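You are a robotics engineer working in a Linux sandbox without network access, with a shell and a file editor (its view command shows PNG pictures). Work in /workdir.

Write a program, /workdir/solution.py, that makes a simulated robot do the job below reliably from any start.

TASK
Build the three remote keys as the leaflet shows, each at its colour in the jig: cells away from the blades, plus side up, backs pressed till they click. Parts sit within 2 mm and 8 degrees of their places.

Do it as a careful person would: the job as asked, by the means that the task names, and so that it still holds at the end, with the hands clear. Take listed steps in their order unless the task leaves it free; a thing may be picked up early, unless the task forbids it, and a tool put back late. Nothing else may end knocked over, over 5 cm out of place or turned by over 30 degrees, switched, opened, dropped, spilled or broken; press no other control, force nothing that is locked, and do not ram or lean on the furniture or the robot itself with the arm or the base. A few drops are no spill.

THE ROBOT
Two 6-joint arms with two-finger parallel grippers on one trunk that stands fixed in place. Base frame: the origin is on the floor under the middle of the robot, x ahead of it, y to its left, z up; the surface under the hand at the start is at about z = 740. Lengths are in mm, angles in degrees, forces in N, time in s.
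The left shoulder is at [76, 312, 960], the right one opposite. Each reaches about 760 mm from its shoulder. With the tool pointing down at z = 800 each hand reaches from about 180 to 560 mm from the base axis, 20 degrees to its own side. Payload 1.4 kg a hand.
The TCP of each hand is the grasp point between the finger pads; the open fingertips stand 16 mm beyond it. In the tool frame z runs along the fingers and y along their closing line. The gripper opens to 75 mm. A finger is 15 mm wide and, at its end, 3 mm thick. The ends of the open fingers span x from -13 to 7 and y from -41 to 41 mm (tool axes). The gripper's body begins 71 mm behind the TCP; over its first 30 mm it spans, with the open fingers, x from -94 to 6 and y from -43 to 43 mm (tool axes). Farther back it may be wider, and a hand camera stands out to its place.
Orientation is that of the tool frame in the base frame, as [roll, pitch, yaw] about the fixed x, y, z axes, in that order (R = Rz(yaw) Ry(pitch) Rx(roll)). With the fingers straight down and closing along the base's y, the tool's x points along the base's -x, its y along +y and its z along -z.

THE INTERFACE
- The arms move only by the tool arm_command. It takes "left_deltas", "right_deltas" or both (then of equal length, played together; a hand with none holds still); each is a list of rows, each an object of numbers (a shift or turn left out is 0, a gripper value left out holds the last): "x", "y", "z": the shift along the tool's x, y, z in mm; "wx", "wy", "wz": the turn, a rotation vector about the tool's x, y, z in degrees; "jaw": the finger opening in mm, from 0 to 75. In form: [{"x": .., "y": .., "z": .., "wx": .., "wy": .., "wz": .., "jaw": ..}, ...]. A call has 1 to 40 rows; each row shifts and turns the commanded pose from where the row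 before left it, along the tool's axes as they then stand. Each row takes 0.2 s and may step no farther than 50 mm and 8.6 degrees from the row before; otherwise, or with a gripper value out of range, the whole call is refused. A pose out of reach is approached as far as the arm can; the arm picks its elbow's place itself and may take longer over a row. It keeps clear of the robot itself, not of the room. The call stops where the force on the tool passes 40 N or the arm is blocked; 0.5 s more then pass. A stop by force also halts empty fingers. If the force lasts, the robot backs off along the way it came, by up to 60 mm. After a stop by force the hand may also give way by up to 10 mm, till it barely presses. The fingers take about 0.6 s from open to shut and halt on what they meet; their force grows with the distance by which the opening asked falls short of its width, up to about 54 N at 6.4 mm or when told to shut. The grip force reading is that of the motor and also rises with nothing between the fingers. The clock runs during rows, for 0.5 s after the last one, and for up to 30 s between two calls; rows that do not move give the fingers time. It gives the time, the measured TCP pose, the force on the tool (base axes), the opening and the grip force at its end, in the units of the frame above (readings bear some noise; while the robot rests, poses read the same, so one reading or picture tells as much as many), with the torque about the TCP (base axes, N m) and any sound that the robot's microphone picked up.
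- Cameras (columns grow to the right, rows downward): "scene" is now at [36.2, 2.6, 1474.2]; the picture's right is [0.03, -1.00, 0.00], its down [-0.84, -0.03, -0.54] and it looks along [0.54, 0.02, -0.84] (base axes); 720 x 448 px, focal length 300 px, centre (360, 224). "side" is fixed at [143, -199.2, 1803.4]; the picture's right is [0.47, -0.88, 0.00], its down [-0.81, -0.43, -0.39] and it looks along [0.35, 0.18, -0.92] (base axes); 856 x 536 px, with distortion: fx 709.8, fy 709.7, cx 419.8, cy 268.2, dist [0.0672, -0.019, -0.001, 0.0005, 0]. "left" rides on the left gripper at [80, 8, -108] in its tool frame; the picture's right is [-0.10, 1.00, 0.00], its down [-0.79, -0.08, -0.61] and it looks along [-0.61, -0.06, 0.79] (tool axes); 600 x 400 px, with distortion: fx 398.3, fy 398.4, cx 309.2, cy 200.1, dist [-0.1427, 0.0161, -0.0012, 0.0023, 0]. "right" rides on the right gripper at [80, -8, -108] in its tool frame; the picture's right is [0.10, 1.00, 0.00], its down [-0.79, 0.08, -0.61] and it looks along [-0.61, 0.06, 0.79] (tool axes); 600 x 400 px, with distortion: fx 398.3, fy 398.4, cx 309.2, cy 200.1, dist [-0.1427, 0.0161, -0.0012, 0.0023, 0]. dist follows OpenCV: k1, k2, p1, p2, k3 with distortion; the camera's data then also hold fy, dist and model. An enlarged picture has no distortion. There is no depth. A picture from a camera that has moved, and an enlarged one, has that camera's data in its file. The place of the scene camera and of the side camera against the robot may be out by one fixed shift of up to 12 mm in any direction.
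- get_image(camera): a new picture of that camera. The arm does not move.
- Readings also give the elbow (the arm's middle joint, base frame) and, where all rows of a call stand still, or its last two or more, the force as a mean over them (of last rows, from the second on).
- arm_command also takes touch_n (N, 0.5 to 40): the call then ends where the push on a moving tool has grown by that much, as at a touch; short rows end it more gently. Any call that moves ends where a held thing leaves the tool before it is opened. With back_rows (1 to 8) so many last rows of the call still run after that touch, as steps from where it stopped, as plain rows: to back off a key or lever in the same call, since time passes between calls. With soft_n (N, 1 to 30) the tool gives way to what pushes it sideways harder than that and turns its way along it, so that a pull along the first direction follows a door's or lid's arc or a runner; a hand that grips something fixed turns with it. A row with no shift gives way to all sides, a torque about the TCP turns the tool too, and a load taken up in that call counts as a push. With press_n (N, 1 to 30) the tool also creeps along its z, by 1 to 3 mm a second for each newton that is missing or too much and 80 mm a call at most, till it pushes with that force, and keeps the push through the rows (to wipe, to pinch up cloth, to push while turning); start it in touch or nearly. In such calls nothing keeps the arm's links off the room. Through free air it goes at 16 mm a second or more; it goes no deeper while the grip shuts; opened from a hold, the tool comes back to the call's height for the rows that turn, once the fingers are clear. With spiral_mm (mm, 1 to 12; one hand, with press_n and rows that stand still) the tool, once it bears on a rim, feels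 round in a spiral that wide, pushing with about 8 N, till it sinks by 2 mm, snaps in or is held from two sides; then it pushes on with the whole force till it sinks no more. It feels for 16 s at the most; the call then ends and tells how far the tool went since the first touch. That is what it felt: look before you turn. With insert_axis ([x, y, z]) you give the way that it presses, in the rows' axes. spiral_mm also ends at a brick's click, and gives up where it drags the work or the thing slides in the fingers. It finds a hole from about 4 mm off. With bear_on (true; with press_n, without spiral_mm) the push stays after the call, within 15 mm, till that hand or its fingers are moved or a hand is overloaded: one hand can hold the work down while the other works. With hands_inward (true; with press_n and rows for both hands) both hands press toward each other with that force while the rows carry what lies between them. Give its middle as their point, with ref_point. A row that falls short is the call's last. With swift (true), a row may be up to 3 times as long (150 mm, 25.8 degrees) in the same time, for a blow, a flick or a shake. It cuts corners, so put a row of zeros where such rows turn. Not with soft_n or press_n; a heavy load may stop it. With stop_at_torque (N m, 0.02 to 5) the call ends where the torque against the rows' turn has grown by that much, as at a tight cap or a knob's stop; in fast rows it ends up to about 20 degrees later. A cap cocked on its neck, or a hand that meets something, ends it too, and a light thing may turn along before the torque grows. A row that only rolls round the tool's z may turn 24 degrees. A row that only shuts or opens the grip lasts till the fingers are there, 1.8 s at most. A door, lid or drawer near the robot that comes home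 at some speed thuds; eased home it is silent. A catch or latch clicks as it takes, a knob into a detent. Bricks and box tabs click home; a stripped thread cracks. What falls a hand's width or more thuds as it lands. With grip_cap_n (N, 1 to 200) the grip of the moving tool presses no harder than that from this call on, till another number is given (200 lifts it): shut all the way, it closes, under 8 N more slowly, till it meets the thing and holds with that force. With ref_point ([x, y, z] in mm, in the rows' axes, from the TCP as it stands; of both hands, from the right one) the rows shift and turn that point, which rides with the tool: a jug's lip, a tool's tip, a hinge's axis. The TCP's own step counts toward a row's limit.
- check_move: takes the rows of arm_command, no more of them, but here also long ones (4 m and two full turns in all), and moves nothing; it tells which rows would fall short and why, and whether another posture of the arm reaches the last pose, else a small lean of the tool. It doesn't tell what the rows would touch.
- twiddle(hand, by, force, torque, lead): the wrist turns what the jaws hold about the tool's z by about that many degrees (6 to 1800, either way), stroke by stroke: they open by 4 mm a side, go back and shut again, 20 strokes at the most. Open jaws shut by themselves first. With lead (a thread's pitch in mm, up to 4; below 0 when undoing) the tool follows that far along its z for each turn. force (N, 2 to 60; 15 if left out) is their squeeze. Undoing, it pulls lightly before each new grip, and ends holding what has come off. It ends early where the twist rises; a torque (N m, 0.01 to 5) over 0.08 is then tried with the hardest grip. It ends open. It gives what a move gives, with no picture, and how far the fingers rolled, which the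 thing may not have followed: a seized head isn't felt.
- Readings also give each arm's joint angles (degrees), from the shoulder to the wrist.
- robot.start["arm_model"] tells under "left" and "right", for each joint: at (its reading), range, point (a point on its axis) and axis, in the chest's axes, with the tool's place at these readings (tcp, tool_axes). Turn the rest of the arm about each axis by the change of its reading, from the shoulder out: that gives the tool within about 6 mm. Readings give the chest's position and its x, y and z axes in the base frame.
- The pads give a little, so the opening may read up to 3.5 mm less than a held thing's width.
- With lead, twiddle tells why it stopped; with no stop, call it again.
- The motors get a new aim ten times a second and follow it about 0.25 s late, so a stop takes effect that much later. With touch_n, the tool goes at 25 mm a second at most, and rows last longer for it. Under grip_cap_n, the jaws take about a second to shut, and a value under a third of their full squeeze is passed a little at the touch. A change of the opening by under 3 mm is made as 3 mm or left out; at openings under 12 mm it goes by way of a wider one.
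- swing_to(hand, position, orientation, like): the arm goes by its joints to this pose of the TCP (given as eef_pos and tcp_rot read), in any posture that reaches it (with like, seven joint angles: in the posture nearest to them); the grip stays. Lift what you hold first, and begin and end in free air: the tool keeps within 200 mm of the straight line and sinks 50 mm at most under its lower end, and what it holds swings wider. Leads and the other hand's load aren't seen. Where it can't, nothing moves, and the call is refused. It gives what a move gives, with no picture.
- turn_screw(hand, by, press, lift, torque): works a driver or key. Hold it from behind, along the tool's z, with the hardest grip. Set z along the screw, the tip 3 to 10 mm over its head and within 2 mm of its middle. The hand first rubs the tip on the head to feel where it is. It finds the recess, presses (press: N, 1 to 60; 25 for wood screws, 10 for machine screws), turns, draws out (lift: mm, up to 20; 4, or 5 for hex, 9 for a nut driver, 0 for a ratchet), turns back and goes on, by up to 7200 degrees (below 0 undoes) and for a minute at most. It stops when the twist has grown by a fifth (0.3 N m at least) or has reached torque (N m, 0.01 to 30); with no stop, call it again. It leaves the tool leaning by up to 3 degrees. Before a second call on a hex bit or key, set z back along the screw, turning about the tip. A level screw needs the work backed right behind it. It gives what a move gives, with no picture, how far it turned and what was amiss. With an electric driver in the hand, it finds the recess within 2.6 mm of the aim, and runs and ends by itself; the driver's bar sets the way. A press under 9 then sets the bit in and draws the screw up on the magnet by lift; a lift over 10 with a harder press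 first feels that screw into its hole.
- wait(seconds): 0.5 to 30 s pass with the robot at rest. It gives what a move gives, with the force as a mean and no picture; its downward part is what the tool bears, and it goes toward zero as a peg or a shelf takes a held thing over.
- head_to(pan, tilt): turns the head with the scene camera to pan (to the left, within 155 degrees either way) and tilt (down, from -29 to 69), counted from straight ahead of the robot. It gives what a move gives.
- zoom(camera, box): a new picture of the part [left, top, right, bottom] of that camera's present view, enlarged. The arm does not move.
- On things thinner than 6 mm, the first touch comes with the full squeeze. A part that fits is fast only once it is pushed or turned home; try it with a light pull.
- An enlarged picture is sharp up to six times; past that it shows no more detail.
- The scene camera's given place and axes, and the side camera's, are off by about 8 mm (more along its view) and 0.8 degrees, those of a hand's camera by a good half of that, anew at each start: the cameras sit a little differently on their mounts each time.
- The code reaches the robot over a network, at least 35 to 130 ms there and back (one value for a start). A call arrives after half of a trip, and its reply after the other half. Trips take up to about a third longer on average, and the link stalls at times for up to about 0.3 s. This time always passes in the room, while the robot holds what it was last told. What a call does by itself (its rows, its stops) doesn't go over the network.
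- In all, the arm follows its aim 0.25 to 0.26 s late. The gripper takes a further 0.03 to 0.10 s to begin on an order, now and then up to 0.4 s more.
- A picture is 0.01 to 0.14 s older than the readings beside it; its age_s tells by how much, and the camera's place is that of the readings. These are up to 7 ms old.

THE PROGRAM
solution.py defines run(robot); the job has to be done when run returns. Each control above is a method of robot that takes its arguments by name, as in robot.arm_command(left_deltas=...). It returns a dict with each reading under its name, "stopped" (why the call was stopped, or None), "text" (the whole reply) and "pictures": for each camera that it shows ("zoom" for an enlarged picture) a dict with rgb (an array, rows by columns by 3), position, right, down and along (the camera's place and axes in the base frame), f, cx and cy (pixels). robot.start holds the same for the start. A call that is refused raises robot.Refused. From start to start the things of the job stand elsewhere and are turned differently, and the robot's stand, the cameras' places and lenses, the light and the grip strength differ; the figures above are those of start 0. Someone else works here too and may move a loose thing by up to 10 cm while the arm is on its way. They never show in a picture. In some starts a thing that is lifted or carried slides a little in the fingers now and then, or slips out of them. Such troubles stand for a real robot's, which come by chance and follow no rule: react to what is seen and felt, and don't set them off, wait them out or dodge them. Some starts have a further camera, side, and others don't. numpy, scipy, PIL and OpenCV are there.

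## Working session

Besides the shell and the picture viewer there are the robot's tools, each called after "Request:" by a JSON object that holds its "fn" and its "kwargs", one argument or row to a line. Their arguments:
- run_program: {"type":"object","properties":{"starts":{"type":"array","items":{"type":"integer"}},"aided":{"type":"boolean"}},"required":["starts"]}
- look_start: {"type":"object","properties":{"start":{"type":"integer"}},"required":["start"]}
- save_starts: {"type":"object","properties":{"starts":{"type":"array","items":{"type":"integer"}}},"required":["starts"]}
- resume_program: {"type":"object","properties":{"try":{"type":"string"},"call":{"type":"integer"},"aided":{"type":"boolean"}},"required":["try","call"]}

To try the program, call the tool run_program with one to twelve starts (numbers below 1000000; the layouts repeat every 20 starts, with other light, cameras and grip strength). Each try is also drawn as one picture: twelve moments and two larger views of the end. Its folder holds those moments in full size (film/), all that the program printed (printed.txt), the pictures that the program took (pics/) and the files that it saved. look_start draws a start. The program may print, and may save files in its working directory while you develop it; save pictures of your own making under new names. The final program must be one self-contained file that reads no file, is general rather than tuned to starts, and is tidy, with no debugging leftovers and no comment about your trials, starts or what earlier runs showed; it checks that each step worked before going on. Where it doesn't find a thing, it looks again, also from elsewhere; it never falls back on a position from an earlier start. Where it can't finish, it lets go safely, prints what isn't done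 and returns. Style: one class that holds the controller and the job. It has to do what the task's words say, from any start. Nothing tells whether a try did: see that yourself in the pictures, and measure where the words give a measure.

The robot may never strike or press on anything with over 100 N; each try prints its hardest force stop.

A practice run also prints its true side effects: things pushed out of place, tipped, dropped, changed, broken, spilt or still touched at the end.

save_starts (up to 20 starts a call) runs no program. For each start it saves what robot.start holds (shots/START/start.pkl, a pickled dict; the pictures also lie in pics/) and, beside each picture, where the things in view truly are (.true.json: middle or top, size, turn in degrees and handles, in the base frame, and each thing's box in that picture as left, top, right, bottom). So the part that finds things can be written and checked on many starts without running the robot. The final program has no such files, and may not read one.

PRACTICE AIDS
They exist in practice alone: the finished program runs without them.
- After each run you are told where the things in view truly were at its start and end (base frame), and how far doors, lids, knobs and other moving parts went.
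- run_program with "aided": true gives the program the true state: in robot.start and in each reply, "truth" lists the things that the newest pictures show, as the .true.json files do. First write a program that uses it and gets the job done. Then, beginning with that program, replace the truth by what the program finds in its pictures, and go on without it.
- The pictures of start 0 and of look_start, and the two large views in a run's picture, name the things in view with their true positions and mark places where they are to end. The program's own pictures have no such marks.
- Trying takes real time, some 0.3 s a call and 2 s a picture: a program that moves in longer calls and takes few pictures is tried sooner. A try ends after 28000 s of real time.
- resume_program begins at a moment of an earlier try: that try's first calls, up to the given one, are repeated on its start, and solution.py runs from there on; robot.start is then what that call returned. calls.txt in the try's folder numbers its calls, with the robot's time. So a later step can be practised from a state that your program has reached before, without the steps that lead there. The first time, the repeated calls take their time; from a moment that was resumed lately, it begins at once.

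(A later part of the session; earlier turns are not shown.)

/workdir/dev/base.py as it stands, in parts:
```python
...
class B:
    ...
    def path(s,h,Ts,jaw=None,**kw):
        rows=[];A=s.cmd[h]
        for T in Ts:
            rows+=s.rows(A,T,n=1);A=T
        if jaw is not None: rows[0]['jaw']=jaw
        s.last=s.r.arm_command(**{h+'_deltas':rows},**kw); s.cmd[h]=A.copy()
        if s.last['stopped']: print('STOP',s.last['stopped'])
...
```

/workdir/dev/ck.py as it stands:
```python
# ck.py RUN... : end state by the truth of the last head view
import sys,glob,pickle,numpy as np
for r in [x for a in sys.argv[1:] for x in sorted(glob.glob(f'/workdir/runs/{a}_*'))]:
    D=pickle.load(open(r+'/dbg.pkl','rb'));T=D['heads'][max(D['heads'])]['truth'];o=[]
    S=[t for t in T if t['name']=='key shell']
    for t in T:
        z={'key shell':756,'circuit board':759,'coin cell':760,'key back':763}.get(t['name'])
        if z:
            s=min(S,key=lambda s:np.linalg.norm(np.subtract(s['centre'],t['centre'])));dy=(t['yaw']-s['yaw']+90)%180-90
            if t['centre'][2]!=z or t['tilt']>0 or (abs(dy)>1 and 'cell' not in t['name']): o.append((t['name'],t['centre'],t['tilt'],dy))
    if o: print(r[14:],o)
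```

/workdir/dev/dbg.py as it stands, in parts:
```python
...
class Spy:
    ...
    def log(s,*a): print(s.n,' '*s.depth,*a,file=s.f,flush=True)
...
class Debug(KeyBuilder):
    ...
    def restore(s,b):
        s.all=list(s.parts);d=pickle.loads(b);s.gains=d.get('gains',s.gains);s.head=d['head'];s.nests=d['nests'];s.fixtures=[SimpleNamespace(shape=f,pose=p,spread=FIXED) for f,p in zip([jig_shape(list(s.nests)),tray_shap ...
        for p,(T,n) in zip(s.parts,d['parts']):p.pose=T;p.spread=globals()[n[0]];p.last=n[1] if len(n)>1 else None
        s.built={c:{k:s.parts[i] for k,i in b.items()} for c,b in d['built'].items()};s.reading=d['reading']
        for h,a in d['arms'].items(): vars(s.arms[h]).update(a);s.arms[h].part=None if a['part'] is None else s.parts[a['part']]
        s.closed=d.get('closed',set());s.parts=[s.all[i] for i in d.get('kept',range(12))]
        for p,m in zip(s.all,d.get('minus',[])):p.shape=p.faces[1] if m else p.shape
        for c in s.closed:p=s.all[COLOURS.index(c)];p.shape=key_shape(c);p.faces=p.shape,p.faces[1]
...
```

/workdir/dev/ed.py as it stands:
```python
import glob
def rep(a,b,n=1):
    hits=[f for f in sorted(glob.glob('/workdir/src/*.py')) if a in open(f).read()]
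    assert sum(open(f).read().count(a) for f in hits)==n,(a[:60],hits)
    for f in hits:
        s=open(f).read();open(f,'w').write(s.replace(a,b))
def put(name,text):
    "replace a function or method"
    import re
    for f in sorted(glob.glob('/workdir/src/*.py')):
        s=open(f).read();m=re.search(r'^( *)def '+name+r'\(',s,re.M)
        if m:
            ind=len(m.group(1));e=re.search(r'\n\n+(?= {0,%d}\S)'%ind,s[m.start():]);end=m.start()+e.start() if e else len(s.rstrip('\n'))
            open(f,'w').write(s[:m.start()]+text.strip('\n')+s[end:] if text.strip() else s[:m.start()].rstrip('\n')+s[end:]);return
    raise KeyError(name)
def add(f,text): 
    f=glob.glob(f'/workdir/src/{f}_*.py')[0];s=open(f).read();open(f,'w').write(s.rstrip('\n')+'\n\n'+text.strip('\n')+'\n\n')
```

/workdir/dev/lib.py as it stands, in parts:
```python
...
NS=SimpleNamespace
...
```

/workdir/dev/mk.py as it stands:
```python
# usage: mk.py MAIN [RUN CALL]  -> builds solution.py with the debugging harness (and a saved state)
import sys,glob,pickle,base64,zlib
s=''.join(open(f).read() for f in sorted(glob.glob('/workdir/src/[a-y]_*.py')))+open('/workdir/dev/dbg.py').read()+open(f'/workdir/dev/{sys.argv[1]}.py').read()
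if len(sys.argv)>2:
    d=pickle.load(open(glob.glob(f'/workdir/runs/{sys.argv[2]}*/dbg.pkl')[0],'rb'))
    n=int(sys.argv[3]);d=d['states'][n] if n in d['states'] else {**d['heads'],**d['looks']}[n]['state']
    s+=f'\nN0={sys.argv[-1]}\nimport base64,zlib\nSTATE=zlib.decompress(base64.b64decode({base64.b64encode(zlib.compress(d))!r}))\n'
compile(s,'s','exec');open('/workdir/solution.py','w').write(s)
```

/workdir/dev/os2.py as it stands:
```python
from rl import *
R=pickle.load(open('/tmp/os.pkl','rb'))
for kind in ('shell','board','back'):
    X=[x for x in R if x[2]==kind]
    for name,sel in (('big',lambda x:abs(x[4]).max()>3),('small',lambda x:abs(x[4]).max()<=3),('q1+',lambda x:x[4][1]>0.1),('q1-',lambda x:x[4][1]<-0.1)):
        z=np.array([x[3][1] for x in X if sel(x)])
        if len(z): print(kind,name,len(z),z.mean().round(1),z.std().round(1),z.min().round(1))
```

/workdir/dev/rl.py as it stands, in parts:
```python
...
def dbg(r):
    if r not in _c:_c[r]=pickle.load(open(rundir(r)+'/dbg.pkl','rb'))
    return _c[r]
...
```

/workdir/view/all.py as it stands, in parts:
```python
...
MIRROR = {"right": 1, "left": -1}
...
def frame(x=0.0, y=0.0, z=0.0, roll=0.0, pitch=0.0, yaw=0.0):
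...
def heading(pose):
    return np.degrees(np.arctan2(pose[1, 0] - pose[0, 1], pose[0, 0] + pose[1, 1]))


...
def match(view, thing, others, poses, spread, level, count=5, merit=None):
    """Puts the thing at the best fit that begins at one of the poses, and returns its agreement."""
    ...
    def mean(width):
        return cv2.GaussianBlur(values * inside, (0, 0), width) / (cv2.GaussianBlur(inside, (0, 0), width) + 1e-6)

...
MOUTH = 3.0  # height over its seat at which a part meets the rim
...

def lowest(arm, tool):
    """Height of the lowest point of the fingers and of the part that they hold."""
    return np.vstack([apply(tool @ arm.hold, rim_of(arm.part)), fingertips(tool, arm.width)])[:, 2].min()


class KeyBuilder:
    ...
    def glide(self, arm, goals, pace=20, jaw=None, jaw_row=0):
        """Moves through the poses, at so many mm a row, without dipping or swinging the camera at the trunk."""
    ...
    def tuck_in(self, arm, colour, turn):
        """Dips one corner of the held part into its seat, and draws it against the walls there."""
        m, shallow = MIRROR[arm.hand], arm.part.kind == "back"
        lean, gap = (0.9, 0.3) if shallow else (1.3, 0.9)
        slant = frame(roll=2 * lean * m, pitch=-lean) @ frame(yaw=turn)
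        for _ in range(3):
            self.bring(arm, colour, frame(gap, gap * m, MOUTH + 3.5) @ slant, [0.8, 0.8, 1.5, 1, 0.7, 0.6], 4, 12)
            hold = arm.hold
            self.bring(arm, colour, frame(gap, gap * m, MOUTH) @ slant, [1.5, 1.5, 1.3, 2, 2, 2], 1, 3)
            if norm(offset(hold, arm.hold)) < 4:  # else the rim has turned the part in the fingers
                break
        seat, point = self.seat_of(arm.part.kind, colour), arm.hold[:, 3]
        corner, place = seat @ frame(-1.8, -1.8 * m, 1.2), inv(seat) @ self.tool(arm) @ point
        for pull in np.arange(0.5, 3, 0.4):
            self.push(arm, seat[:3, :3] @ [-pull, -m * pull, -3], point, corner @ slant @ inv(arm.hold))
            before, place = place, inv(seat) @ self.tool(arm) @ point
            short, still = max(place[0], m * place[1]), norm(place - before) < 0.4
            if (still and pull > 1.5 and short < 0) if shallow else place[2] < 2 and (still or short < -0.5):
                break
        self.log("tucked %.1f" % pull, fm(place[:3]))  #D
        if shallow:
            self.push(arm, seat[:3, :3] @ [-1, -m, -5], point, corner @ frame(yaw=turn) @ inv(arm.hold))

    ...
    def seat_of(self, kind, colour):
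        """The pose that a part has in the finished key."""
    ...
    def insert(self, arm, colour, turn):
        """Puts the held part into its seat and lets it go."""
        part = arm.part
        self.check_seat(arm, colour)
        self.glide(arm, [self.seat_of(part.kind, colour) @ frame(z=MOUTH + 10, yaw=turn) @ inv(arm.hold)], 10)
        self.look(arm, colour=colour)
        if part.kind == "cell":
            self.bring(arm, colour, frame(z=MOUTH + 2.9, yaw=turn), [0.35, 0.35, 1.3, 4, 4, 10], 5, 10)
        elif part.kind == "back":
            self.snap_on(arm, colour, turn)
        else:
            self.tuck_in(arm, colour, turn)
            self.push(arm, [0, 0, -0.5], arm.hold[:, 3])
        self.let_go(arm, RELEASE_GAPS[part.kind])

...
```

```bash
cd /workdir/dev && python3 - <<'E'
from ed import *
rep('''        lean, gap = (0.9, 0.3) if shallow else (1.3, 0.9)
        slant = frame(roll=2 * lean * m, pitch=-lean) @ frame(yaw=turn)
''','''        slant, gap = slant_of(arm, turn), 0.3 if shallow else 0.9
''')
rep('''        self.glide(arm, [self.seat_of(part.kind, colour) @ frame(z=MOUTH + 10, yaw=turn) @ inv(arm.hold)], 10)
''','''        hover = self.seat_of(part.kind, colour) @ frame(z=MOUTH + 10) @ slant_of(arm, turn)
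        self.glide(arm, [hover @ inv(arm.hold)], 10)
''')
rep('''def lowest(arm, tool):''','''def slant_of(arm, turn):
    """How the held part is turned against its seat as it comes down; all but a cell go in corner first."""
    lean = {"cell": 0, "back": 0.9}.get(arm.part.kind, 1.3)
    return frame(roll=2 * lean * MIRROR[arm.hand], pitch=-lean) @ frame(yaw=turn)


def lowest(arm, tool):''')
E
cd .. && python3 dev/mk.py m1
```

```text
(no output)
```

Request:
{"fn": "run_program", "kwargs": {
  "starts": [432,433,434,435,436,437,438,439,440,441,442,444],
  "aided": true
}}

```text
start 432: the program ran to its end; ended at 772 s after 710 calls; force stops 0; side effects: none; picture: runs/085_start432/film.png
truly, at the start (base frame, mm): key shell middle [501.0, 129.0, 759.0], turned -87.0 degrees; circuit board middle [481.0, -302.0, 759.0], turned -91.0 degrees; coin cell middle [592.0, 184.0, 754.0], turned -85.0 degrees; key shell middle [507.0, 65.0, 759.0], turned -88.0 degrees; circuit board middle [484.0, -371.0, 759.0], turned -98.0 degrees; coin cell middle [582.0, 129.0, 748.0], turned -86.0 degrees; key shell middle [512.0, 193.0, 759.0], turned -98.0 degrees; circuit board middle [483.0, -424.0, 759.0], turned -91.0 degrees; coin cell middle [598.0, 53.0, 757.0], turned -91.0 degrees; key back middle [688.0, -320.0, 744.0], turned 166.0 degrees; key back middle [578.0, -193.0, 756.0], turned -50.0 degrees; key back middle [570.0, -367.0, 754.0], turned -91.0 degrees
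truly, at the end (base frame, mm): key shell middle [525.0, -47.0, 756.0], turned -91.0 degrees; circuit board middle [502.0, -197.0, 759.0], turned -91.0 degrees; coin cell middle [487.0, -197.0, 760.0], turned 73.0 degrees; key shell middle [524.0, -122.0, 756.0], turned -91.0 degrees; circuit board middle [504.0, -122.0, 759.0], turned -91.0 degrees; coin cell middle [489.0, -46.0, 760.0], turned -106.0 degrees; key shell middle [523.0, -197.0, 756.0], turned -91.0 degrees; circuit board middle [505.0, -46.0, 759.0], turned -90.0 degrees; coin cell middle [490.0, -122.0, 760.0], turned -120.0 degrees; key back middle [505.0, -47.0, 763.0], turned -91.0 degrees; key back middle [504.0, -122.0, 763.0], turned -91.0 degrees; key back middle [503.0, -197.0, 763.0], turned -91.0 degrees

start 433: the program ran to its end; ended at 690 s after 699 calls; force stops 0; side effects: none; picture: runs/085_start433/film.png
truly, at the start (base frame, mm): key shell middle [484.0, 160.0, 759.0], turned -85.0 degrees; circuit board middle [475.0, -264.0, 759.0], turned -89.0 degrees; coin cell middle [570.0, 204.0, 748.0], turned -81.0 degrees; key shell middle [486.0, 98.0, 759.0], turned -89.0 degrees; circuit board middle [476.0, -328.0, 759.0], turned -89.0 degrees; coin cell middle [581.0, 163.0, 757.0], turned -89.0 degrees; key shell middle [477.0, 228.0, 759.0], turned -87.0 degrees; circuit board middle [476.0, -392.0, 759.0], turned -89.0 degrees; coin cell middle [574.0, 115.0, 748.0], turned -87.0 degrees; key back middle [655.0, -307.0, 744.0], turned 139.0 degrees; key back middle [580.0, -182.0, 754.0], turned 86.0 degrees; key back middle [566.0, -327.0, 754.0], turned -89.0 degrees
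truly, at the end (base frame, mm): key shell middle [512.0, -8.0, 756.0], turned -90.0 degrees; circuit board middle [495.0, -159.0, 759.0], turned -89.0 degrees; coin cell middle [480.0, -160.0, 760.0], turned -154.0 degrees; key shell middle [512.0, -84.0, 756.0], turned -89.0 degrees; circuit board middle [493.0, -84.0, 759.0], turned -89.0 degrees; coin cell middle [476.0, -9.0, 760.0], turned -112.0 degrees; key shell middle [514.0, -158.0, 756.0], turned -89.0 degrees; circuit board middle [492.0, -9.0, 759.0], turned -90.0 degrees; coin cell middle [478.0, -84.0, 760.0], turned -88.0 degrees; key back middle [492.0, -8.0, 763.0], turned -89.0 degrees; key back middle [492.0, -84.0, 763.0], turned 91.0 degrees; key back middle [494.0, -159.0, 763.0], turned -89.0 degrees
fit_part: the fingers don't get down to a cell

start 434: the program ran to its end; ended at 803 s after 764 calls; force stops 0; side effects: none; picture: runs/085_start434/film.png
truly, at the start (base frame, mm): key shell middle [497.0, 218.0, 759.0], turned -94.0 degrees; circuit board middle [466.0, -199.0, 759.0], turned -91.0 degrees; coin cell middle [574.0, 275.0, 748.0], turned -104.0 degrees; key shell middle [496.0, 157.0, 759.0], turned -87.0 degrees; circuit board middle [465.0, -267.0, 759.0], turned -86.0 degrees; coin cell middle [585.0, 220.0, 757.0], turned -87.0 degrees; key shell middle [490.0, 287.0, 759.0], turned -92.0 degrees; circuit board middle [463.0, -327.0, 759.0], turned -91.0 degrees; coin cell middle [584.0, 178.0, 748.0], turned -87.0 degrees; key back middle [714.0, -273.0, 744.0], turned -21.0 degrees; key back middle [617.0, -19.0, 744.0], turned 82.0 degrees; key back middle [554.0, -265.0, 754.0], turned -91.0 degrees
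truly, at the end (base frame, mm): key shell middle [511.0, 56.0, 756.0], turned -91.0 degrees; circuit board middle [492.0, 56.0, 759.0], turned -91.0 degrees; coin cell middle [477.0, 56.0, 760.0], turned -127.0 degrees; key shell middle [509.0, -19.0, 756.0], turned -91.0 degrees; circuit board middle [488.0, -94.0, 759.0], turned -91.0 degrees; coin cell middle [474.0, -19.0, 760.0], turned -111.0 degrees; key shell middle [508.0, -95.0, 756.0], turned -91.0 degrees; circuit board middle [489.0, -19.0, 759.0], turned -91.0 degrees; coin cell middle [474.0, -95.0, 760.0], turned -64.0 degrees; key back middle [491.0, 57.0, 763.0], turned 88.0 degrees; key back middle [489.0, -18.0, 763.0], turned 89.0 degrees; key back middle [488.0, -94.0, 763.0], turned -91.0 degrees
fit_part: a back is not where it was

start 435: the program ran to its end; ended at 666 s after 631 calls; force stops 0; side effects: none; picture: runs/085_start435/film.png
truly, at the start (base frame, mm): key shell middle [453.0, 273.0, 759.0], turned -88.0 degrees; circuit board middle [447.0, -151.0, 759.0], turned -89.0 degrees; coin cell middle [554.0, 324.0, 748.0], turned -87.0 degrees; key shell middle [470.0, 206.0, 759.0], turned -95.0 degrees; circuit board middle [448.0, -215.0, 759.0], turned -89.0 degrees; coin cell middle [536.0, 264.0, 748.0], turned -96.0 degrees; key shell middle [470.0, 337.0, 759.0], turned -83.0 degrees; circuit board middle [449.0, -279.0, 759.0], turned -89.0 degrees; coin cell middle [553.0, 213.0, 757.0], turned -89.0 degrees; key back middle [493.0, -366.0, 744.0], turned -97.0 degrees; key back middle [537.0, -150.0, 754.0], turned -89.0 degrees; key back middle [538.0, -214.0, 754.0], turned -89.0 degrees
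truly, at the end (base frame, mm): key shell middle [483.0, 106.0, 756.0], turned -89.0 degrees; circuit board middle [464.0, 106.0, 759.0], turned -89.0 degrees; coin cell middle [448.0, 30.0, 760.0], turned -160.0 degrees; key shell middle [484.0, 30.0, 756.0], turned -89.0 degrees; circuit board middle [465.0, -45.0, 759.0], turned -89.0 degrees; coin cell middle [449.0, 106.0, 760.0], turned -164.0 degrees; key shell middle [486.0, -45.0, 756.0], turned -89.0 degrees; circuit board middle [464.0, 30.0, 759.0], turned -89.0 degrees; coin cell middle [450.0, -45.0, 760.0], turned -109.0 degrees; key back middle [463.0, 106.0, 763.0], turned -89.0 degrees; key back middle [464.0, 30.0, 763.0], turned -90.0 degrees; key back middle [466.0, -45.0, 763.0], turned -89.0 degrees

start 436: the program ran to its end; ended at 766 s after 725 calls; force stops 0; side effects: none; picture: runs/085_start436/film.png
truly, at the start (base frame, mm): key shell middle [478.0, 223.0, 759.0], turned -99.0 degrees; circuit board middle [459.0, -204.0, 759.0], turned -91.0 degrees; coin cell middle [561.0, 285.0, 752.0], turned -88.0 degrees; key shell middle [478.0, 158.0, 759.0], turned -91.0 degrees; circuit board middle [459.0, -268.0, 759.0], turned -91.0 degrees; coin cell middle [564.0, 234.0, 748.0], turned -86.0 degrees; key shell middle [479.0, 286.0, 759.0], turned -91.0 degrees; circuit board middle [458.0, -332.0, 759.0], turned -91.0 degrees; coin cell middle [559.0, 170.0, 748.0], turned -95.0 degrees; key back middle [676.0, -300.0, 744.0], turned -114.0 degrees; key back middle [628.0, -32.0, 744.0], turned 164.0 degrees; key back middle [549.0, -269.0, 754.0], turned -91.0 degrees
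truly, at the end (base frame, mm): key shell middle [501.0, 52.0, 756.0], turned -91.0 degrees; circuit board middle [481.0, 52.0, 759.0], turned -90.0 degrees; coin cell middle [464.0, -99.0, 760.0], turned -74.0 degrees; key shell middle [501.0, -24.0, 756.0], turned -91.0 degrees; circuit board middle [480.0, -99.0, 759.0], turned -91.0 degrees; coin cell middle [466.0, 52.0, 760.0], turned -131.0 degrees; key shell middle [500.0, -99.0, 756.0], turned -91.0 degrees; circuit board middle [481.0, -24.0, 759.0], turned -91.0 degrees; coin cell middle [466.0, -24.0, 760.0], turned -119.0 degrees; key back middle [481.0, 52.0, 763.0], turned -90.0 degrees; key back middle [481.0, -24.0, 763.0], turned 89.0 degrees; key back middle [480.0, -99.0, 763.0], turned -91.0 degrees

start 437: the program ran to its end; ended at 743 s after 740 calls; force stops 0; side effects: none; picture: runs/085_start437/film.png
truly, at the start (base frame, mm): key shell middle [500.0, 232.0, 759.0], turned -93.0 degrees; circuit board middle [493.0, -195.0, 759.0], turned -87.0 degrees; coin cell middle [580.0, 300.0, 757.0], turned -87.0 degrees; key shell middle [495.0, 169.0, 759.0], turned -89.0 degrees; circuit board middle [498.0, -258.0, 759.0], turned -86.0 degrees; coin cell middle [583.0, 236.0, 757.0], turned -87.0 degrees; key shell middle [488.0, 294.0, 759.0], turned -88.0 degrees; circuit board middle [500.0, -323.0, 759.0], turned -87.0 degrees; coin cell middle [586.0, 197.0, 748.0], turned -93.0 degrees; key back middle [591.0, -425.0, 744.0], turned -143.0 degrees; key back middle [583.0, -191.0, 754.0], turned -87.0 degrees; key back middle [586.0, -258.0, 754.0], turned -87.0 degrees
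truly, at the end (base frame, mm): key shell middle [520.0, 62.0, 756.0], turned -87.0 degrees; circuit board middle [500.0, 60.0, 759.0], turned -88.0 degrees; coin cell middle [485.0, 59.0, 760.0], turned -105.0 degrees; key shell middle [524.0, -13.0, 756.0], turned -87.0 degrees; circuit board middle [508.0, -90.0, 759.0], turned -87.0 degrees; coin cell middle [489.0, -14.0, 760.0], turned -105.0 degrees; key shell middle [528.0, -88.0, 756.0], turned -87.0 degrees; circuit board middle [504.0, -14.0, 759.0], turned -87.0 degrees; coin cell middle [493.0, -90.0, 760.0], turned -89.0 degrees; key back middle [500.0, 61.0, 763.0], turned -87.0 degrees; key back middle [504.0, -14.0, 763.0], turned -87.0 degrees; key back middle [508.0, -89.0, 763.0], turned -87.0 degrees
fit_part: the blue back doesn't click

start 438: the program ran to its end; ended at 644 s after 601 calls; force stops 0; side effects: none; picture: runs/085_start438/film.png
truly, at the start (base frame, mm): key shell middle [483.0, 246.0, 759.0], turned -83.0 degrees; circuit board middle [468.0, -188.0, 759.0], turned -88.0 degrees; coin cell middle [572.0, 295.0, 753.0], turned -80.0 degrees; key shell middle [472.0, 182.0, 759.0], turned -95.0 degrees; circuit board middle [460.0, -246.0, 759.0], turned -90.0 degrees; coin cell middle [573.0, 243.0, 757.0], turned -90.0 degrees; key shell middle [477.0, 308.0, 759.0], turned -90.0 degrees; circuit board middle [463.0, -306.0, 759.0], turned -87.0 degrees; coin cell middle [575.0, 197.0, 748.0], turned -91.0 degrees; key back middle [559.0, -419.0, 744.0], turned 103.0 degrees; key back middle [550.0, -183.0, 754.0], turned -90.0 degrees; key back middle [675.0, -300.0, 744.0], turned -162.0 degrees
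truly, at the end (base frame, mm): key shell middle [501.0, 73.0, 756.0], turned -90.0 degrees; circuit board middle [481.0, 72.0, 759.0], turned -90.0 degrees; coin cell middle [465.0, -78.0, 760.0], turned -64.0 degrees; key shell middle [500.0, -2.0, 756.0], turned -90.0 degrees; circuit board middle [480.0, -77.0, 759.0], turned -90.0 degrees; coin cell middle [467.0, 72.0, 760.0], turned -154.0 degrees; key shell middle [500.0, -77.0, 756.0], turned -90.0 degrees; circuit board middle [481.0, -2.0, 759.0], turned -90.0 degrees; coin cell middle [466.0, -2.0, 760.0], turned -154.0 degrees; key back middle [481.0, 73.0, 763.0], turned 90.0 degrees; key back middle [480.0, -2.0, 763.0], turned -90.0 degrees; key back middle [480.0, -77.0, 763.0], turned -90.0 degrees

start 439: the program ran to its end; ended at 759 s after 706 calls; force stops 0; side effects: none; picture: runs/085_start439/film.png
truly, at the start (base frame, mm): key shell middle [457.0, 256.0, 759.0], turned -84.0 degrees; circuit board middle [487.0, -169.0, 759.0], turned -84.0 degrees; coin cell middle [545.0, 330.0, 757.0], turned -84.0 degrees; key shell middle [452.0, 194.0, 759.0], turned -82.0 degrees; circuit board middle [500.0, -229.0, 759.0], turned -85.0 degrees; coin cell middle [545.0, 263.0, 755.0], turned -69.0 degrees; key shell middle [457.0, 321.0, 759.0], turned -89.0 degrees; circuit board middle [512.0, -291.0, 759.0], turned -84.0 degrees; coin cell middle [541.0, 214.0, 748.0], turned -76.0 degrees; key back middle [686.0, -222.0, 744.0], turned -16.0 degrees; key back middle [619.0, -132.0, 747.0], turned -142.0 degrees; key back middle [584.0, -223.0, 754.0], turned -84.0 degrees
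truly, at the end (base frame, mm): key shell middle [499.0, 90.0, 756.0], turned -84.0 degrees; circuit board middle [480.0, 87.0, 759.0], turned -84.0 degrees; coin cell middle [465.0, 86.0, 760.0], turned -157.0 degrees; key shell middle [507.0, 15.0, 756.0], turned -84.0 degrees; circuit board middle [496.0, -63.0, 759.0], turned -85.0 degrees; coin cell middle [481.0, -64.0, 760.0], turned -156.0 degrees; key shell middle [515.0, -60.0, 756.0], turned -84.0 degrees; circuit board middle [488.0, 13.0, 759.0], turned -83.0 degrees; coin cell middle [473.0, 11.0, 760.0], turned -90.0 degrees; key back middle [479.0, 88.0, 763.0], turned 97.0 degrees; key back middle [487.0, 13.0, 763.0], turned -84.0 degrees; key back middle [495.0, -62.0, 763.0], turned -84.0 degrees

start 440: the program ran to its end; ended at 667 s after 661 calls; force stops 0; side effects: none; picture: runs/085_start440/film.png
truly, at the start (base frame, mm): key shell middle [457.0, 188.0, 759.0], turned -88.0 degrees; circuit board middle [475.0, -233.0, 759.0], turned -85.0 degrees; coin cell middle [533.0, 247.0, 748.0], turned -74.0 degrees; key shell middle [445.0, 126.0, 759.0], turned -88.0 degrees; circuit board middle [480.0, -303.0, 759.0], turned -87.0 degrees; coin cell middle [546.0, 201.0, 757.0], turned -85.0 degrees; key shell middle [439.0, 254.0, 759.0], turned -91.0 degrees; circuit board middle [487.0, -361.0, 759.0], turned -85.0 degrees; coin cell middle [547.0, 138.0, 757.0], turned -67.0 degrees; key back middle [642.0, -376.0, 748.0], turned 18.0 degrees; key back middle [625.0, -183.0, 748.0], turned -75.0 degrees; key back middle [571.0, -289.0, 754.0], turned -85.0 degrees
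truly, at the end (base frame, mm): key shell middle [492.0, 25.0, 756.0], turned -85.0 degrees; circuit board middle [485.0, -127.0, 759.0], turned -85.0 degrees; coin cell middle [457.0, 22.0, 760.0], turned -120.0 degrees; key shell middle [498.0, -50.0, 756.0], turned -85.0 degrees; circuit board middle [478.0, -52.0, 759.0], turned -85.0 degrees; coin cell middle [470.0, -128.0, 760.0], turned -122.0 degrees; key shell middle [505.0, -125.0, 756.0], turned -85.0 degrees; circuit board middle [472.0, 23.0, 759.0], turned -84.0 degrees; coin cell middle [463.0, -54.0, 760.0], turned -83.0 degrees; key back middle [472.0, 23.0, 763.0], turned 95.0 degrees; key back middle [478.0, -52.0, 763.0], turned -85.0 degrees; key back middle [485.0, -126.0, 763.0], turned -84.0 degrees

start 441: the program ran to its end; ended at 714 s after 658 calls; force stops 0; side effects: none; picture: runs/085_start441/film.png
truly, at the start (base frame, mm): key shell middle [489.0, 237.0, 759.0], turned -87.0 degrees; circuit board middle [478.0, -195.0, 759.0], turned -90.0 degrees; coin cell middle [572.0, 281.0, 748.0], turned -83.0 degrees; key shell middle [493.0, 167.0, 759.0], turned -90.0 degrees; circuit board middle [478.0, -259.0, 759.0], turned -90.0 degrees; coin cell middle [575.0, 240.0, 748.0], turned -93.0 degrees; key shell middle [489.0, 297.0, 759.0], turned -89.0 degrees; circuit board middle [481.0, -319.0, 759.0], turned -92.0 degrees; coin cell middle [591.0, 178.0, 753.0], turned -85.0 degrees; key back middle [568.0, -407.0, 744.0], turned -6.0 degrees; key back middle [568.0, -195.0, 754.0], turned -90.0 degrees; key back middle [668.0, -314.0, 744.0], turned -23.0 degrees
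truly, at the end (base frame, mm): key shell middle [517.0, 61.0, 756.0], turned -90.0 degrees; circuit board middle [497.0, 62.0, 759.0], turned -90.0 degrees; coin cell middle [483.0, 62.0, 760.0], turned -71.0 degrees; key shell middle [517.0, -14.0, 756.0], turned -90.0 degrees; circuit board middle [496.0, -90.0, 759.0], turned -90.0 degrees; coin cell middle [482.0, -15.0, 760.0], turned -124.0 degrees; key shell middle [517.0, -89.0, 756.0], turned -90.0 degrees; circuit board middle [496.0, -15.0, 759.0], turned -90.0 degrees; coin cell middle [482.0, -90.0, 760.0], turned 163.0 degrees; key back middle [497.0, 61.0, 763.0], turned 90.0 degrees; key back middle [497.0, -14.0, 763.0], turned -90.0 degrees; key back middle [497.0, -89.0, 763.0], turned 90.0 degrees

start 442: the program ran to its end; ended at 698 s after 632 calls; force stops 0; side effects: none; picture: runs/085_start442/film.png
truly, at the start (base frame, mm): key shell middle [479.0, 232.0, 759.0], turned -88.0 degrees; circuit board middle [461.0, -199.0, 759.0], turned -90.0 degrees; coin cell middle [575.0, 270.0, 748.0], turned -92.0 degrees; key shell middle [480.0, 160.0, 759.0], turned -86.0 degrees; circuit board middle [460.0, -263.0, 759.0], turned -90.0 degrees; coin cell middle [573.0, 227.0, 757.0], turned -90.0 degrees; key shell middle [478.0, 298.0, 759.0], turned -91.0 degrees; circuit board middle [471.0, -321.0, 759.0], turned -86.0 degrees; coin cell middle [570.0, 172.0, 754.0], turned -91.0 degrees; key back middle [575.0, -387.0, 747.0], turned -165.0 degrees; key back middle [551.0, -199.0, 754.0], turned -90.0 degrees; key back middle [550.0, -263.0, 754.0], turned -90.0 degrees
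truly, at the end (base frame, mm): key shell middle [501.0, 57.0, 756.0], turned -90.0 degrees; circuit board middle [481.0, 56.0, 759.0], turned -90.0 degrees; coin cell middle [466.0, 55.0, 760.0], turned -94.0 degrees; key shell middle [501.0, -18.0, 756.0], turned -90.0 degrees; circuit board middle [481.0, -94.0, 759.0], turned -89.0 degrees; coin cell middle [465.0, -18.0, 760.0], turned -138.0 degrees; key shell middle [500.0, -93.0, 756.0], turned -90.0 degrees; circuit board middle [481.0, -18.0, 759.0], turned -90.0 degrees; coin cell middle [465.0, -94.0, 760.0], turned -161.0 degrees; key back middle [481.0, 57.0, 763.0], turned -90.0 degrees; key back middle [481.0, -18.0, 763.0], turned -90.0 degrees; key back middle [480.0, -93.0, 763.0], turned -90.0 degrees
fit_part: stopped in row 14 (left hand): the held thing left the tool; the commanded pose is now the measured one

start 444: the program ran to its end; ended at 864 s after 809 calls; force stops 0; side effects: none; picture: runs/085_start444/film.png
truly, at the start (base frame, mm): key shell middle [458.0, 299.0, 759.0], turned -84.0 degrees; circuit board middle [486.0, -126.0, 759.0], turned -84.0 degrees; coin cell middle [549.0, 364.0, 754.0], turned -89.0 degrees; key shell middle [470.0, 233.0, 759.0], turned -75.0 degrees; circuit board middle [489.0, -188.0, 759.0], turned -82.0 degrees; coin cell middle [551.0, 306.0, 757.0], turned -79.0 degrees; key shell middle [456.0, 370.0, 759.0], turned -85.0 degrees; circuit board middle [499.0, -253.0, 759.0], turned -84.0 degrees; coin cell middle [560.0, 245.0, 757.0], turned -84.0 degrees; key back middle [704.0, -185.0, 744.0], turned 49.0 degrees; key back middle [623.0, -65.0, 748.0], turned -64.0 degrees; key back middle [582.0, -180.0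, 754.0], turned -84.0 degrees
truly, at the end (base frame, mm): key shell middle [499.0, 133.0, 756.0], turned -84.0 degrees; circuit board middle [488.0, 56.0, 759.0], turned -85.0 degrees; coin cell middle [481.0, -21.0, 760.0], turned -98.0 degrees; key shell middle [508.0, 58.0, 756.0], turned -84.0 degrees; circuit board middle [495.0, -19.0, 759.0], turned -84.0 degrees; coin cell middle [464.0, 130.0, 760.0], turned 161.0 degrees; key shell middle [515.0, -17.0, 756.0], turned -84.0 degrees; circuit board middle [479.0, 131.0, 759.0], turned -85.0 degrees; coin cell middle [473.0, 55.0, 760.0], turned -123.0 degrees; key back middle [480.0, 131.0, 763.0], turned 96.0 degrees; key back middle [488.0, 56.0, 763.0], turned -84.0 degrees; key back middle [495.0, -19.0, 763.0], turned -84.0 degrees
fit_part: the blue back doesn't click
```

```bash
cd /workdir && cp dev/final_v3.py solution.py && python3 dev/ck.py 085; dev/sm 085 | sed 's/.*|\([0-9]* baR\)/\1/' ; cd dev; export OMP_NUM_THREADS=1; python3 os1.py 085 | cut -c1-210; python3 os2.py; for r in 085_start437 085_start444; do n=$(grep -m1 "TROUBLE snap_on" ../runs/$r/log.txt | cut -d' ' -f1); echo $r $n; ./lg $r $((n-32)) $n | cut -c1-170; done
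```

```text
545 baR SD P11 |624 baW P11 (665 sl8.6 xy-0.2,-0.5 0.87/0.92) |665 baB P14 (700 sl9.8 xy-0.4,-0.6 0.88/0.87) END 700
566 baR P11 |608 baW P14 (648 sl0.6 xy-0.1,-0.5 0.88/0.95) |648 baB P14 (689 sl10.1 xy0.5,-0.5 0.76/0.87) END 689
553 baR T584:2.5[-2.4 2.8 1.5] P11 |595 baW DRAG SEARCH SD P11 (703 sl3.9 xy-0.5,0.5 0.95/0.81) |703 baB T742:2.5[-3.2 -3.1 2.1] P14 END 754
431 baR SD P14 |506 baW P8 (551 sl3.9 xy-0.1,-0.3 0.93/0.88) |551 baB SD T609:2.5[-2.1 -3.0 1.3] P14 END 621
505 baR SD P11 |569 baW DRAG SEARCH SD P11 (667 sl4.2 xy0.1,-0.4 0.85/0.84) |667 baB P11 END 715
495 baR T533:2.9[-0.9 -2.3 2.2] P11 |544 baW T582:2.9[-1.4 -2.8 1.8] P11 (593 sl4.1 xy-0.0,-0.5 0.92/0.84) |593 baB !638 the blue back doesn't click SD |658 ceB N |683 baB T719:2.5[-1.7 -2.8 1.6] P11 (730 sl9.3 xy-0.2,-0.7 0.91/0.85) END 730
426 baR P11 |466 baW P11 (522 sl4.4 xy-0.3,-0.5 0.9/0.81) |522 baB SD P11 END 591
504 baR SD T567:2.9[-1.6 2.8 1.0] P11 |578 baW SD T643:2.9[-1.7 1.7 1.7] P11 (654 sl4.4 xy-0.1,0.4 0.91/0.83) |654 baB P14 END 696
484 baR SD T545:2.5[-1.8 2.4 0.1] P14 (557 sl8.4 xy0.4,-0.5 0.82/0.82) |557 baW T588:2.9[-1.6 -1.5 1.3] P14 (600 sl8.9 xy-0.1,-0.6 0.86/0.92) |600 baB P11 (651 sl1.9 xy-0.4,-0.6 0.75/0.83) END 651
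495 baR P11 |536 baW T573:2.5[-1.7 -2.0 1.1] P11 (584 sl4.5 xy-0.2,-0.5 0.92/0.83) |584 baB SD T637:2.5[-1.3 -1.7 1.1] P11 (648 sl9.4 xy-0.5,-0.7 0.94/0.86) END 648
480 baR P11 |527 baW T570:2.5[-2.2 -2.3 1.9] P11 |581 baB P11 END 622
497 baR DRAG SEARCH SD T587:2.5[-2.7 2.1 0.8] P11 |598 baW SD T653:2.9[-2.7 2.3 1.2] P11 |664 baB !707 the blue back doesn't click SD |729 ceB (731 sl1.6 xy-0.8,-1.2 1.0/0.99) N |757 baB P11 END 799
shell 36
[[ 7.07  7.45  8.05  8.65 11.02 12.44 13.76 15.21]
 [ 3.63  3.64  3.81  4.1   5.36  6.53  7.72  8.34]
 [ 3.52  3.56  3.63  3.87  4.34  5.29  6.48  7.74]]
board 36
[[ 8.5   8.88  9.22  9.58 12.08 13.   14.81 17.23]
 [ 2.75  3.13  3.35  4.05  4.62  5.85  7.22  8.84]
 [ 2.72  2.74  2.99  3.22  4.11  4.67  5.65  6.62]]
back 38
[[ 5.73  7.6   8.51  8.96 10.34 12.35 14.35 17.07]
 [ 4.63  4.65  4.94  5.21  5.78  6.83  7.79  8.97]
 [ 2.54  3.12  3.69  4.5   5.07  5.64  6.47  7.34]]
085_start433 624 [8.86 6.86 6.91 5.97 5.77 6.43] dq [ 0.04  0.37 -0.96] aim [ 0.34  0.69 -1.21] was [ 0.39 -0.06  0.25] ((760.0, 0), (760.0, 0), (760.0, 4))
085_start437 614 [11.79  9.98  8.88  5.81  3.76  6.16  7.55  6.84] dq [-0.05  0.65 -1.22] aim [ 0.31  1.94 -2.57] was [ 0.31  1.42 -1.38] ((760.0, 0), (760.0, 0), (760.0, 0))
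085_start440 627 [10.69  4.63  5.29  5.26  5.34  5.92] dq [-0.02  1.52 -2.27] aim [ 0.88  1.05 -2.17] was [ 0.89  0.21 -0.69] ((760.0, 0), (760.0, 0), (759.0, 0))
085_start442 545 [9.3  6.34 6.43 2.89 2.54 2.62 2.7  2.58 4.08 6.38 6.47 4.64 5.91] dq [-0.02  0.75 -1.14] aim [-0.57  0.94 -1.71] was [-0.57  0.2  -0.47] ((760.0, 0), (760.0, 0), (760.0, 0))
085_start444 639 [12.36  7.87  3.32  6.77] dq [ 0.86 -0.52 -0.7 ] aim [ 1.8  -0.26 -1.77] was [-0.09  0.07 -0.67] ((760.0, 0), (760.0, 0), (760.0, 0))
085_start444 777 [14.5   9.6   5.71  5.52  5.59] dq [ 0.47  0.29 -1.3 ] aim [ 1.85 -0.25 -1.2 ] was [ 1.39 -0.25 -0.14] ((760.0, 0), (760.0, 0), (761.0, 10))
shell small 36 6.4 1.4 3.6
shell q1+ 33 6.5 1.4 3.6
shell q1- 1 6.0 0.0 6.0
board small 36 6.0 1.8 2.8
board q1+ 35 5.9 1.8 2.8
back small 38 6.9 1.3 4.6
back q1+ 30 6.9 1.3 4.7
085_start437 638
606 servo 4 left [-0.7 -0.1 -0.5 0.1 0.3 0.1] F [4.4 -0.7 0.7]
607 look r cam 0.73/116/1 jump 0.4 0 back 0.68 [586.0 -250.3 749.0 0 0.0 -177.1]F
607 servo 0 left [-0.7 0.1 -0.2 0 0.4 0.1] F [4.4 -0.7 0.7]
608 jaw 34.5 37.3 19.9
610 look r cam 0.86/60/1 jump 0.8 0.1 held 0.87 [-4.2 -0.2 -18.9 0.6 -19.4 179.8] at [579.4 -251.0 791.9 0.5 0.7 -177.1]
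611 INSERT right blue 180
612 look r cam 0.81/327/1 jump 0.8 0.3 held 0.80 [-3.6 -0.2 -19.8 0.2 -19.1 179.7] at [501.3 -81.2 796.3 -0.6 0.9 -177.7]
614 look r cam 0.78/254/1 jump 0.2 0.1 held 0.77 [-3.6 -0.2 -19.8 0.2 -19.1 179.9] at [506.3 -82.5 769.8 -1.5 0.6 -177.6]
614 SNAP_ON right blue 180
614 TUCK_IN right blue 180
621 servo 7 left [-0.6 0.1 -0.3 0.1 0 0.1] F [5.8 2.1 -1.4]
622 look r cam 0.75/256/1 jump 0.9 0.1 held 0.76 [-3.7 -0.2 -19.9 0.2 -19.2 180.0] at [506.7 -81.7 764.8 -1.8 0.9 -177.6]
622 servo 0 left [0.0 -0.4 0.1 0 0 0.1] F [5.8 2.1 -1.4]
623 servo 1 left [-1.4 -1.1 1.0 -0.1 0.2 0.1] F [-4.7 -2.3 2.1]
624 look r cam 0.76/251/1 jump 0.9 0.1 held 0.69 [-3.6 -0.2 -19.9 0.2 -19.2 180.0] at [504.9 -82.6 761.5 -1.7 0.7 -177.7]
628 tucked 1.7 [-3.5 -3.1 0.9]
630 jaw 30.0 37.0 49.0
631 push 8 [-3.9 -1.7 5.8]
632 push 11 [3.2 -0.2 9.8]
633 push 14 [4.0 2.1 11.9]
634 push 17 [2.8 2.1 16.1]
635 push 20 [-0.4 -0.8 18.3]
636 push 23 [-0.2 -0.2 20.2]
638 look r cam 0.79/237/1 jump 1.2 0.2 held 0.74 [-4.0 -0.1 -19.0 0.3 -18.2 -179.9] at [499.7 -85.2 759.8 0.4 0.3 -177.7]
638 TROUBLE snap_on the blue back doesn't click
638 TROUBLE insert the blue back doesn't click
638 TROUBLE fit_part the blue back doesn't click
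638 RECOVER
638 SET_DOWN right 
085_start444 707
675 look r cam 0.76/115/1 jump 0.3 0.1 back 0.71 [578.4 -175.9 749.0 0 0.0 -173.7]F
675 servo 0 left [0.4 -0.1 -0.5 0.2 0.1 0.1] F [2.4 0.4 0.5]
676 jaw 34.5 37.2 22.0
678 look r cam 0.86/60/1 jump 0.5 0.2 held 0.84 [-4.8 -0.1 -19.2 0.2 -19.6 179.9] at [570.4 -177.9 789.6 0.1 0.3 -173.8]
679 INSERT right blue 180
680 look r cam 0.78/331/1 jump 0.4 0.2 held 0.86 [-4.7 -0.1 -19.1 0.2 -19.5 179.8] at [484.0 -13.0 797.8 -0.2 0.9 -173.5]
682 look r cam 0.81/246/1 jump 0.3 0.1 held 0.81 [-4.7 -0.2 -19.1 0.2 -19.5 179.9] at [489.5 -15.1 769.8 -1.5 1.0 -173.7]
682 SNAP_ON right blue 180
682 TUCK_IN right blue 180
683 servo 1 left [0.8 0.3 -1.1 -0.1 -0.2 0.1] F [-0.8 -0.9 1.1]
684 look r cam 0.75/255/1 jump 0.8 0.1 held 0.80 [-4.7 -0.1 -19.2 0.3 -19.4 180.0] at [490.3 -14.4 763.5 -1.5 1.2 -173.6]
688 servo 4 left [0.4 -0.6 -0.7 -0.1 0.2 -0.1] F [-1.5 -0.2 -0.9]
689 look r cam 0.76/251/1 jump 1.4 0.2 held 0.76 [-4.7 -0.2 -19.2 0.3 -19.5 179.9] at [489.3 -13.3 764.7 -1.8 0.7 -173.8]
689 servo 0 left [0.2 0.7 0 0 0.2 -0.1] F [-1.5 -0.2 -0.9]
692 servo 3 left [-2.0 -1.0 -0.2 -0.1 0.3 0.0] F [5.0 3.2 -0.1]
693 look r cam 0.75/241/1 jump 1.4 0.2 held 0.78 [-4.7 -0.2 -19.2 0.3 -19.7 179.9] at [487.2 -16.3 760.4 -1.6 0.2 -173.8]
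697 tucked 1.7 [-3.8 -3.8 1.3]
699 jaw 30.0 37.0 53.2
700 push 8 [1.4 1.8 5.9]
701 push 11 [-3.2 -0.5 9.8]
702 push 14 [-0.5 0.4 12.1]
703 push 17 [1.1 1.4 16.2]
704 push 20 [2.8 0.8 19.8]
705 push 23 [-2.3 -0.5 22.2]
707 look r cam 0.76/235/1 jump 0.5 0.1 held 0.77 [-4.7 -0.1 -19.2 0.2 -19.5 -180.0] at [484.3 -18.1 759.4 0.5 0 -173.5]
707 TROUBLE snap_on the blue back doesn't click
707 TROUBLE insert the blue back doesn't click
707 TROUBLE fit_part the blue back doesn't click
707 RECOVER
707 SET_DOWN right 
```

```bash
cd /workdir/dev && export OMP_NUM_THREADS=1 && cat > os3.py <<'E'
from rl import *
import re
R=[]
for a in sys.argv[1:]:
  for d in sorted(glob.glob(f'/workdir/runs/{a}_*')):
    r=d.split('/')[-1]
    if not os.path.exists(d+'/dbg.pkl'): continue
    D=dbg(r);L=open(d+'/log.txt').read().split('\n')
    for i,l in enumerate(L):
        m=re.match(r'(\d+) +SNAP_ON (\w+) (\w+)',l)
        if not m: continue
        hand,col=m[2],m[3];j=next((j for j in range(i,min(i+40,len(L))) if 'tucked' in L[j]),None)
        if j is None: continue
        lk=[x for x in L[i:j] if ' look ' in x and ' at ' in x];n=int(lk[-1].split()[0])
        nn=min(x for x in D['looks'] if x>n);st=D['looks'][nn]['state'];k=KeyBuilder(NS(start=pickle.loads(st)['reading']));Debug.restore(k,st)
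        try: seat=k.seat_of('back',col)
        except KeyError: continue
        P=[]
        for x in lk[-2:]:
            p=[float(v) for v in x.split(' at ')[1].strip('[]').split(']')[0].split()];T=inv(seat)@frame(*p);P.append(np.r_[T[:3,3]*[1,MIRROR[hand],1],(heading(T)+90)%180-90])
        e=next(e for e in range(j,len(L)) if 'LET_GO' in L[e] or 'TROUBLE' in L[e])
        c=[(t['centre'][2],t['tilt']) for t in D['looks'][n]['truth'] or [] if t['name'] in('coin cell','circuit board') and norm(np.array(t['centre'][:2])-seat[:2,3])<25]
        R.append((r,n,P[0],P[-1],'ok' if 'LET_GO' in L[e] else 'FAIL',L[j].split('tucked')[1],[x for x in c if x[1]>0]))
for a in sys.argv[1:]:
    X=np.array([x[3] for x in R if x[0].startswith(a)])
    if len(X): print(a,len(X),X.mean(0),X.std(0),sum(x[4]=='FAIL' for x in R if x[0].startswith(a)))
for x in sorted(R,key=lambda x:min(x[3][:2])):
    if min(x[3][:2])<-1.0 or x[4]=='FAIL' or x[6]: print(*x)
E
python3 os3.py 069 070 071 072 073 075 085
```

```text
071 24 [0.38 0.31 3.1  0.05] [1.01 0.71 1.03 0.11] 0
072 5 [1.41 0.77 3.58 0.06] [0.73 0.33 0.75 0.2 ] 2
073 38 [0.42 0.25 2.98 0.01] [0.83 0.53 1.09 0.13] 1
075 32 [ 0.63  0.52  3.07 -0.03] [0.85 0.62 1.14 0.13] 2
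085 38 [ 0.33  0.32  2.83 -0.  ] [0.84 0.63 0.83 0.12] 2
085_start444 693 [ 0.57  0.93  6.5  -0.11] [-1.85 -1.82  2.2  -0.11] FAIL  1.7 [-3.8 -3.8 1.3] []
085_start437 624 [ 0.29 -0.09  6.6   0.1 ] [-1.55 -0.91  3.3  -0.01] FAIL  1.7 [-3.5 -3.1 0.9] []
071_start240 726 [0.33 0.94 5.6  0.03] [ 0.63 -1.44  1.1   0.23] ok  1.7 [-1.9 1.9 0.5] []
071_start232 1236 [ 0.53 -0.05  7.7  -0.16] [-1.27  0.12  2.9   0.03] ok  2.5 [-2.6 -2.0 1.4] []
075_start414 785 [-0.03 -0.43  7.2  -0.09] [-0.54 -0.71  3.3  -0.19] ok  2.5 [-2.0 2.1 1.3] [(760.0, 2), (759.0, 2)]
073_start244 562 [-0.39 -0.13  6.5  -0.04] [-0.04 -0.6   3.    0.16] FAIL  2.1 [-5.4 4.0 0.8] []
073_start249 714 [ 1.22 -0.41  6.4  -0.15] [-0.07 -0.54  1.7  -0.15] ok  1.7 [-1.3 -1.8 0.8] [(760.0, 2), (759.0, 2)]
073_start253 868 [1.35 0.33 5.7  0.13] [-0.15 -0.36  1.6   0.13] ok  2.1 [-1.9 -2.5 0.9] [(759.0, 1)]
073_start250 699 [0.87 0.54 6.7  0.08] [-0.29 -0.14  2.5  -0.02] ok  2.1 [-2.3 -1.4 1.2] [(759.0, 1)]
075_start415 782 [ 0.14 -0.35  7.6  -0.11] [-0.03  2.05  3.7   0.09] ok  2.1 [-2.0 -2.5 0.8] [(759.0, 1)]
075_start405 867 [1.03 0.29 6.7  0.14] [0.21 0.75 4.4  0.14] FAIL  2.1 [-6.7 -5.2 1.1] []
071_start241 710 [ 0.9  -0.02  6.4  -0.04] [0.22 0.99 4.5  0.06] ok  2.5 [-1.5 -1.9 1.3] [(760.0, 1), (759.0, 1)]
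073_start252 639 [-0.16  0.51  5.7   0.05] [0.73 0.82 3.7  0.06] ok  2.1 [-2.5 -2.6 1.6] [(761.0, 8), (760.0, 8)]
075_start403 915 [-0.29  1.1   6.1  -0.19] [2.05 0.82 3.8  0.  ] ok  2.1 [-1.5 2.5 0.8] [(760.0, 3)]
075_start420 837 [-0.04 -0.17  6.2   0.27] [ 2.07  0.83  3.3  -0.02] ok  1.7 [-0.8 -1.6 1.0] [(760.0, 5)]
085_start444 784 [0.92 0.05 5.8  0.06] [0.96 1.35 3.3  0.16] ok  1.7 [-0.6 -1.4 1.5] [(761.0, 10), (760.0, 10)]
085_start433 632 [ 0.57 -0.11  6.2  -0.03] [2.68 1.06 3.7  0.08] ok  1.7 [-0.5 -2.2 1.1] [(759.0, 4), (760.0, 4)]
072_start232 1273 [ 0.58  0.02  6.3  -0.04] [ 1.26  1.13  3.7  -0.03] FAIL  1.7 [-4.2 -2.8 2.2] [(760.0, 8)]
075_start417 854 [ 0.74  0.73  6.9  -0.09] [ 2.26  1.15  3.5  -0.38] FAIL  1.7 [-3.8 -2.7 1.5] [(761.0, 6)]
072_start232 1182 [0.77 0.12 7.1  0.23] [2.75 1.16 4.6  0.44] FAIL  2.9 [-5.0 -5.1 1.8] []
073_start245 679 [2.73 1.84 9.6  0.19] [1.66 1.19 3.9  0.28] ok  1.7 [-0.5 -1.0 1.7] [(760.0, 1), (759.0, 1)]
071_start241 784 [ 0.43  0.13  5.1  -0.05] [1.65 1.22 4.2  0.06] ok  2.5 [-1.8 -1.8 1.0] [(760.0, 2), (759.0, 2)]
071_start234 1060 [-0.6   1.18  6.    0.1 ] [1.56 2.09 4.2  0.01] ok  2.1 [-2.3 -1.4 1.0] [(761.0, 6), (760.0, 6)]
```

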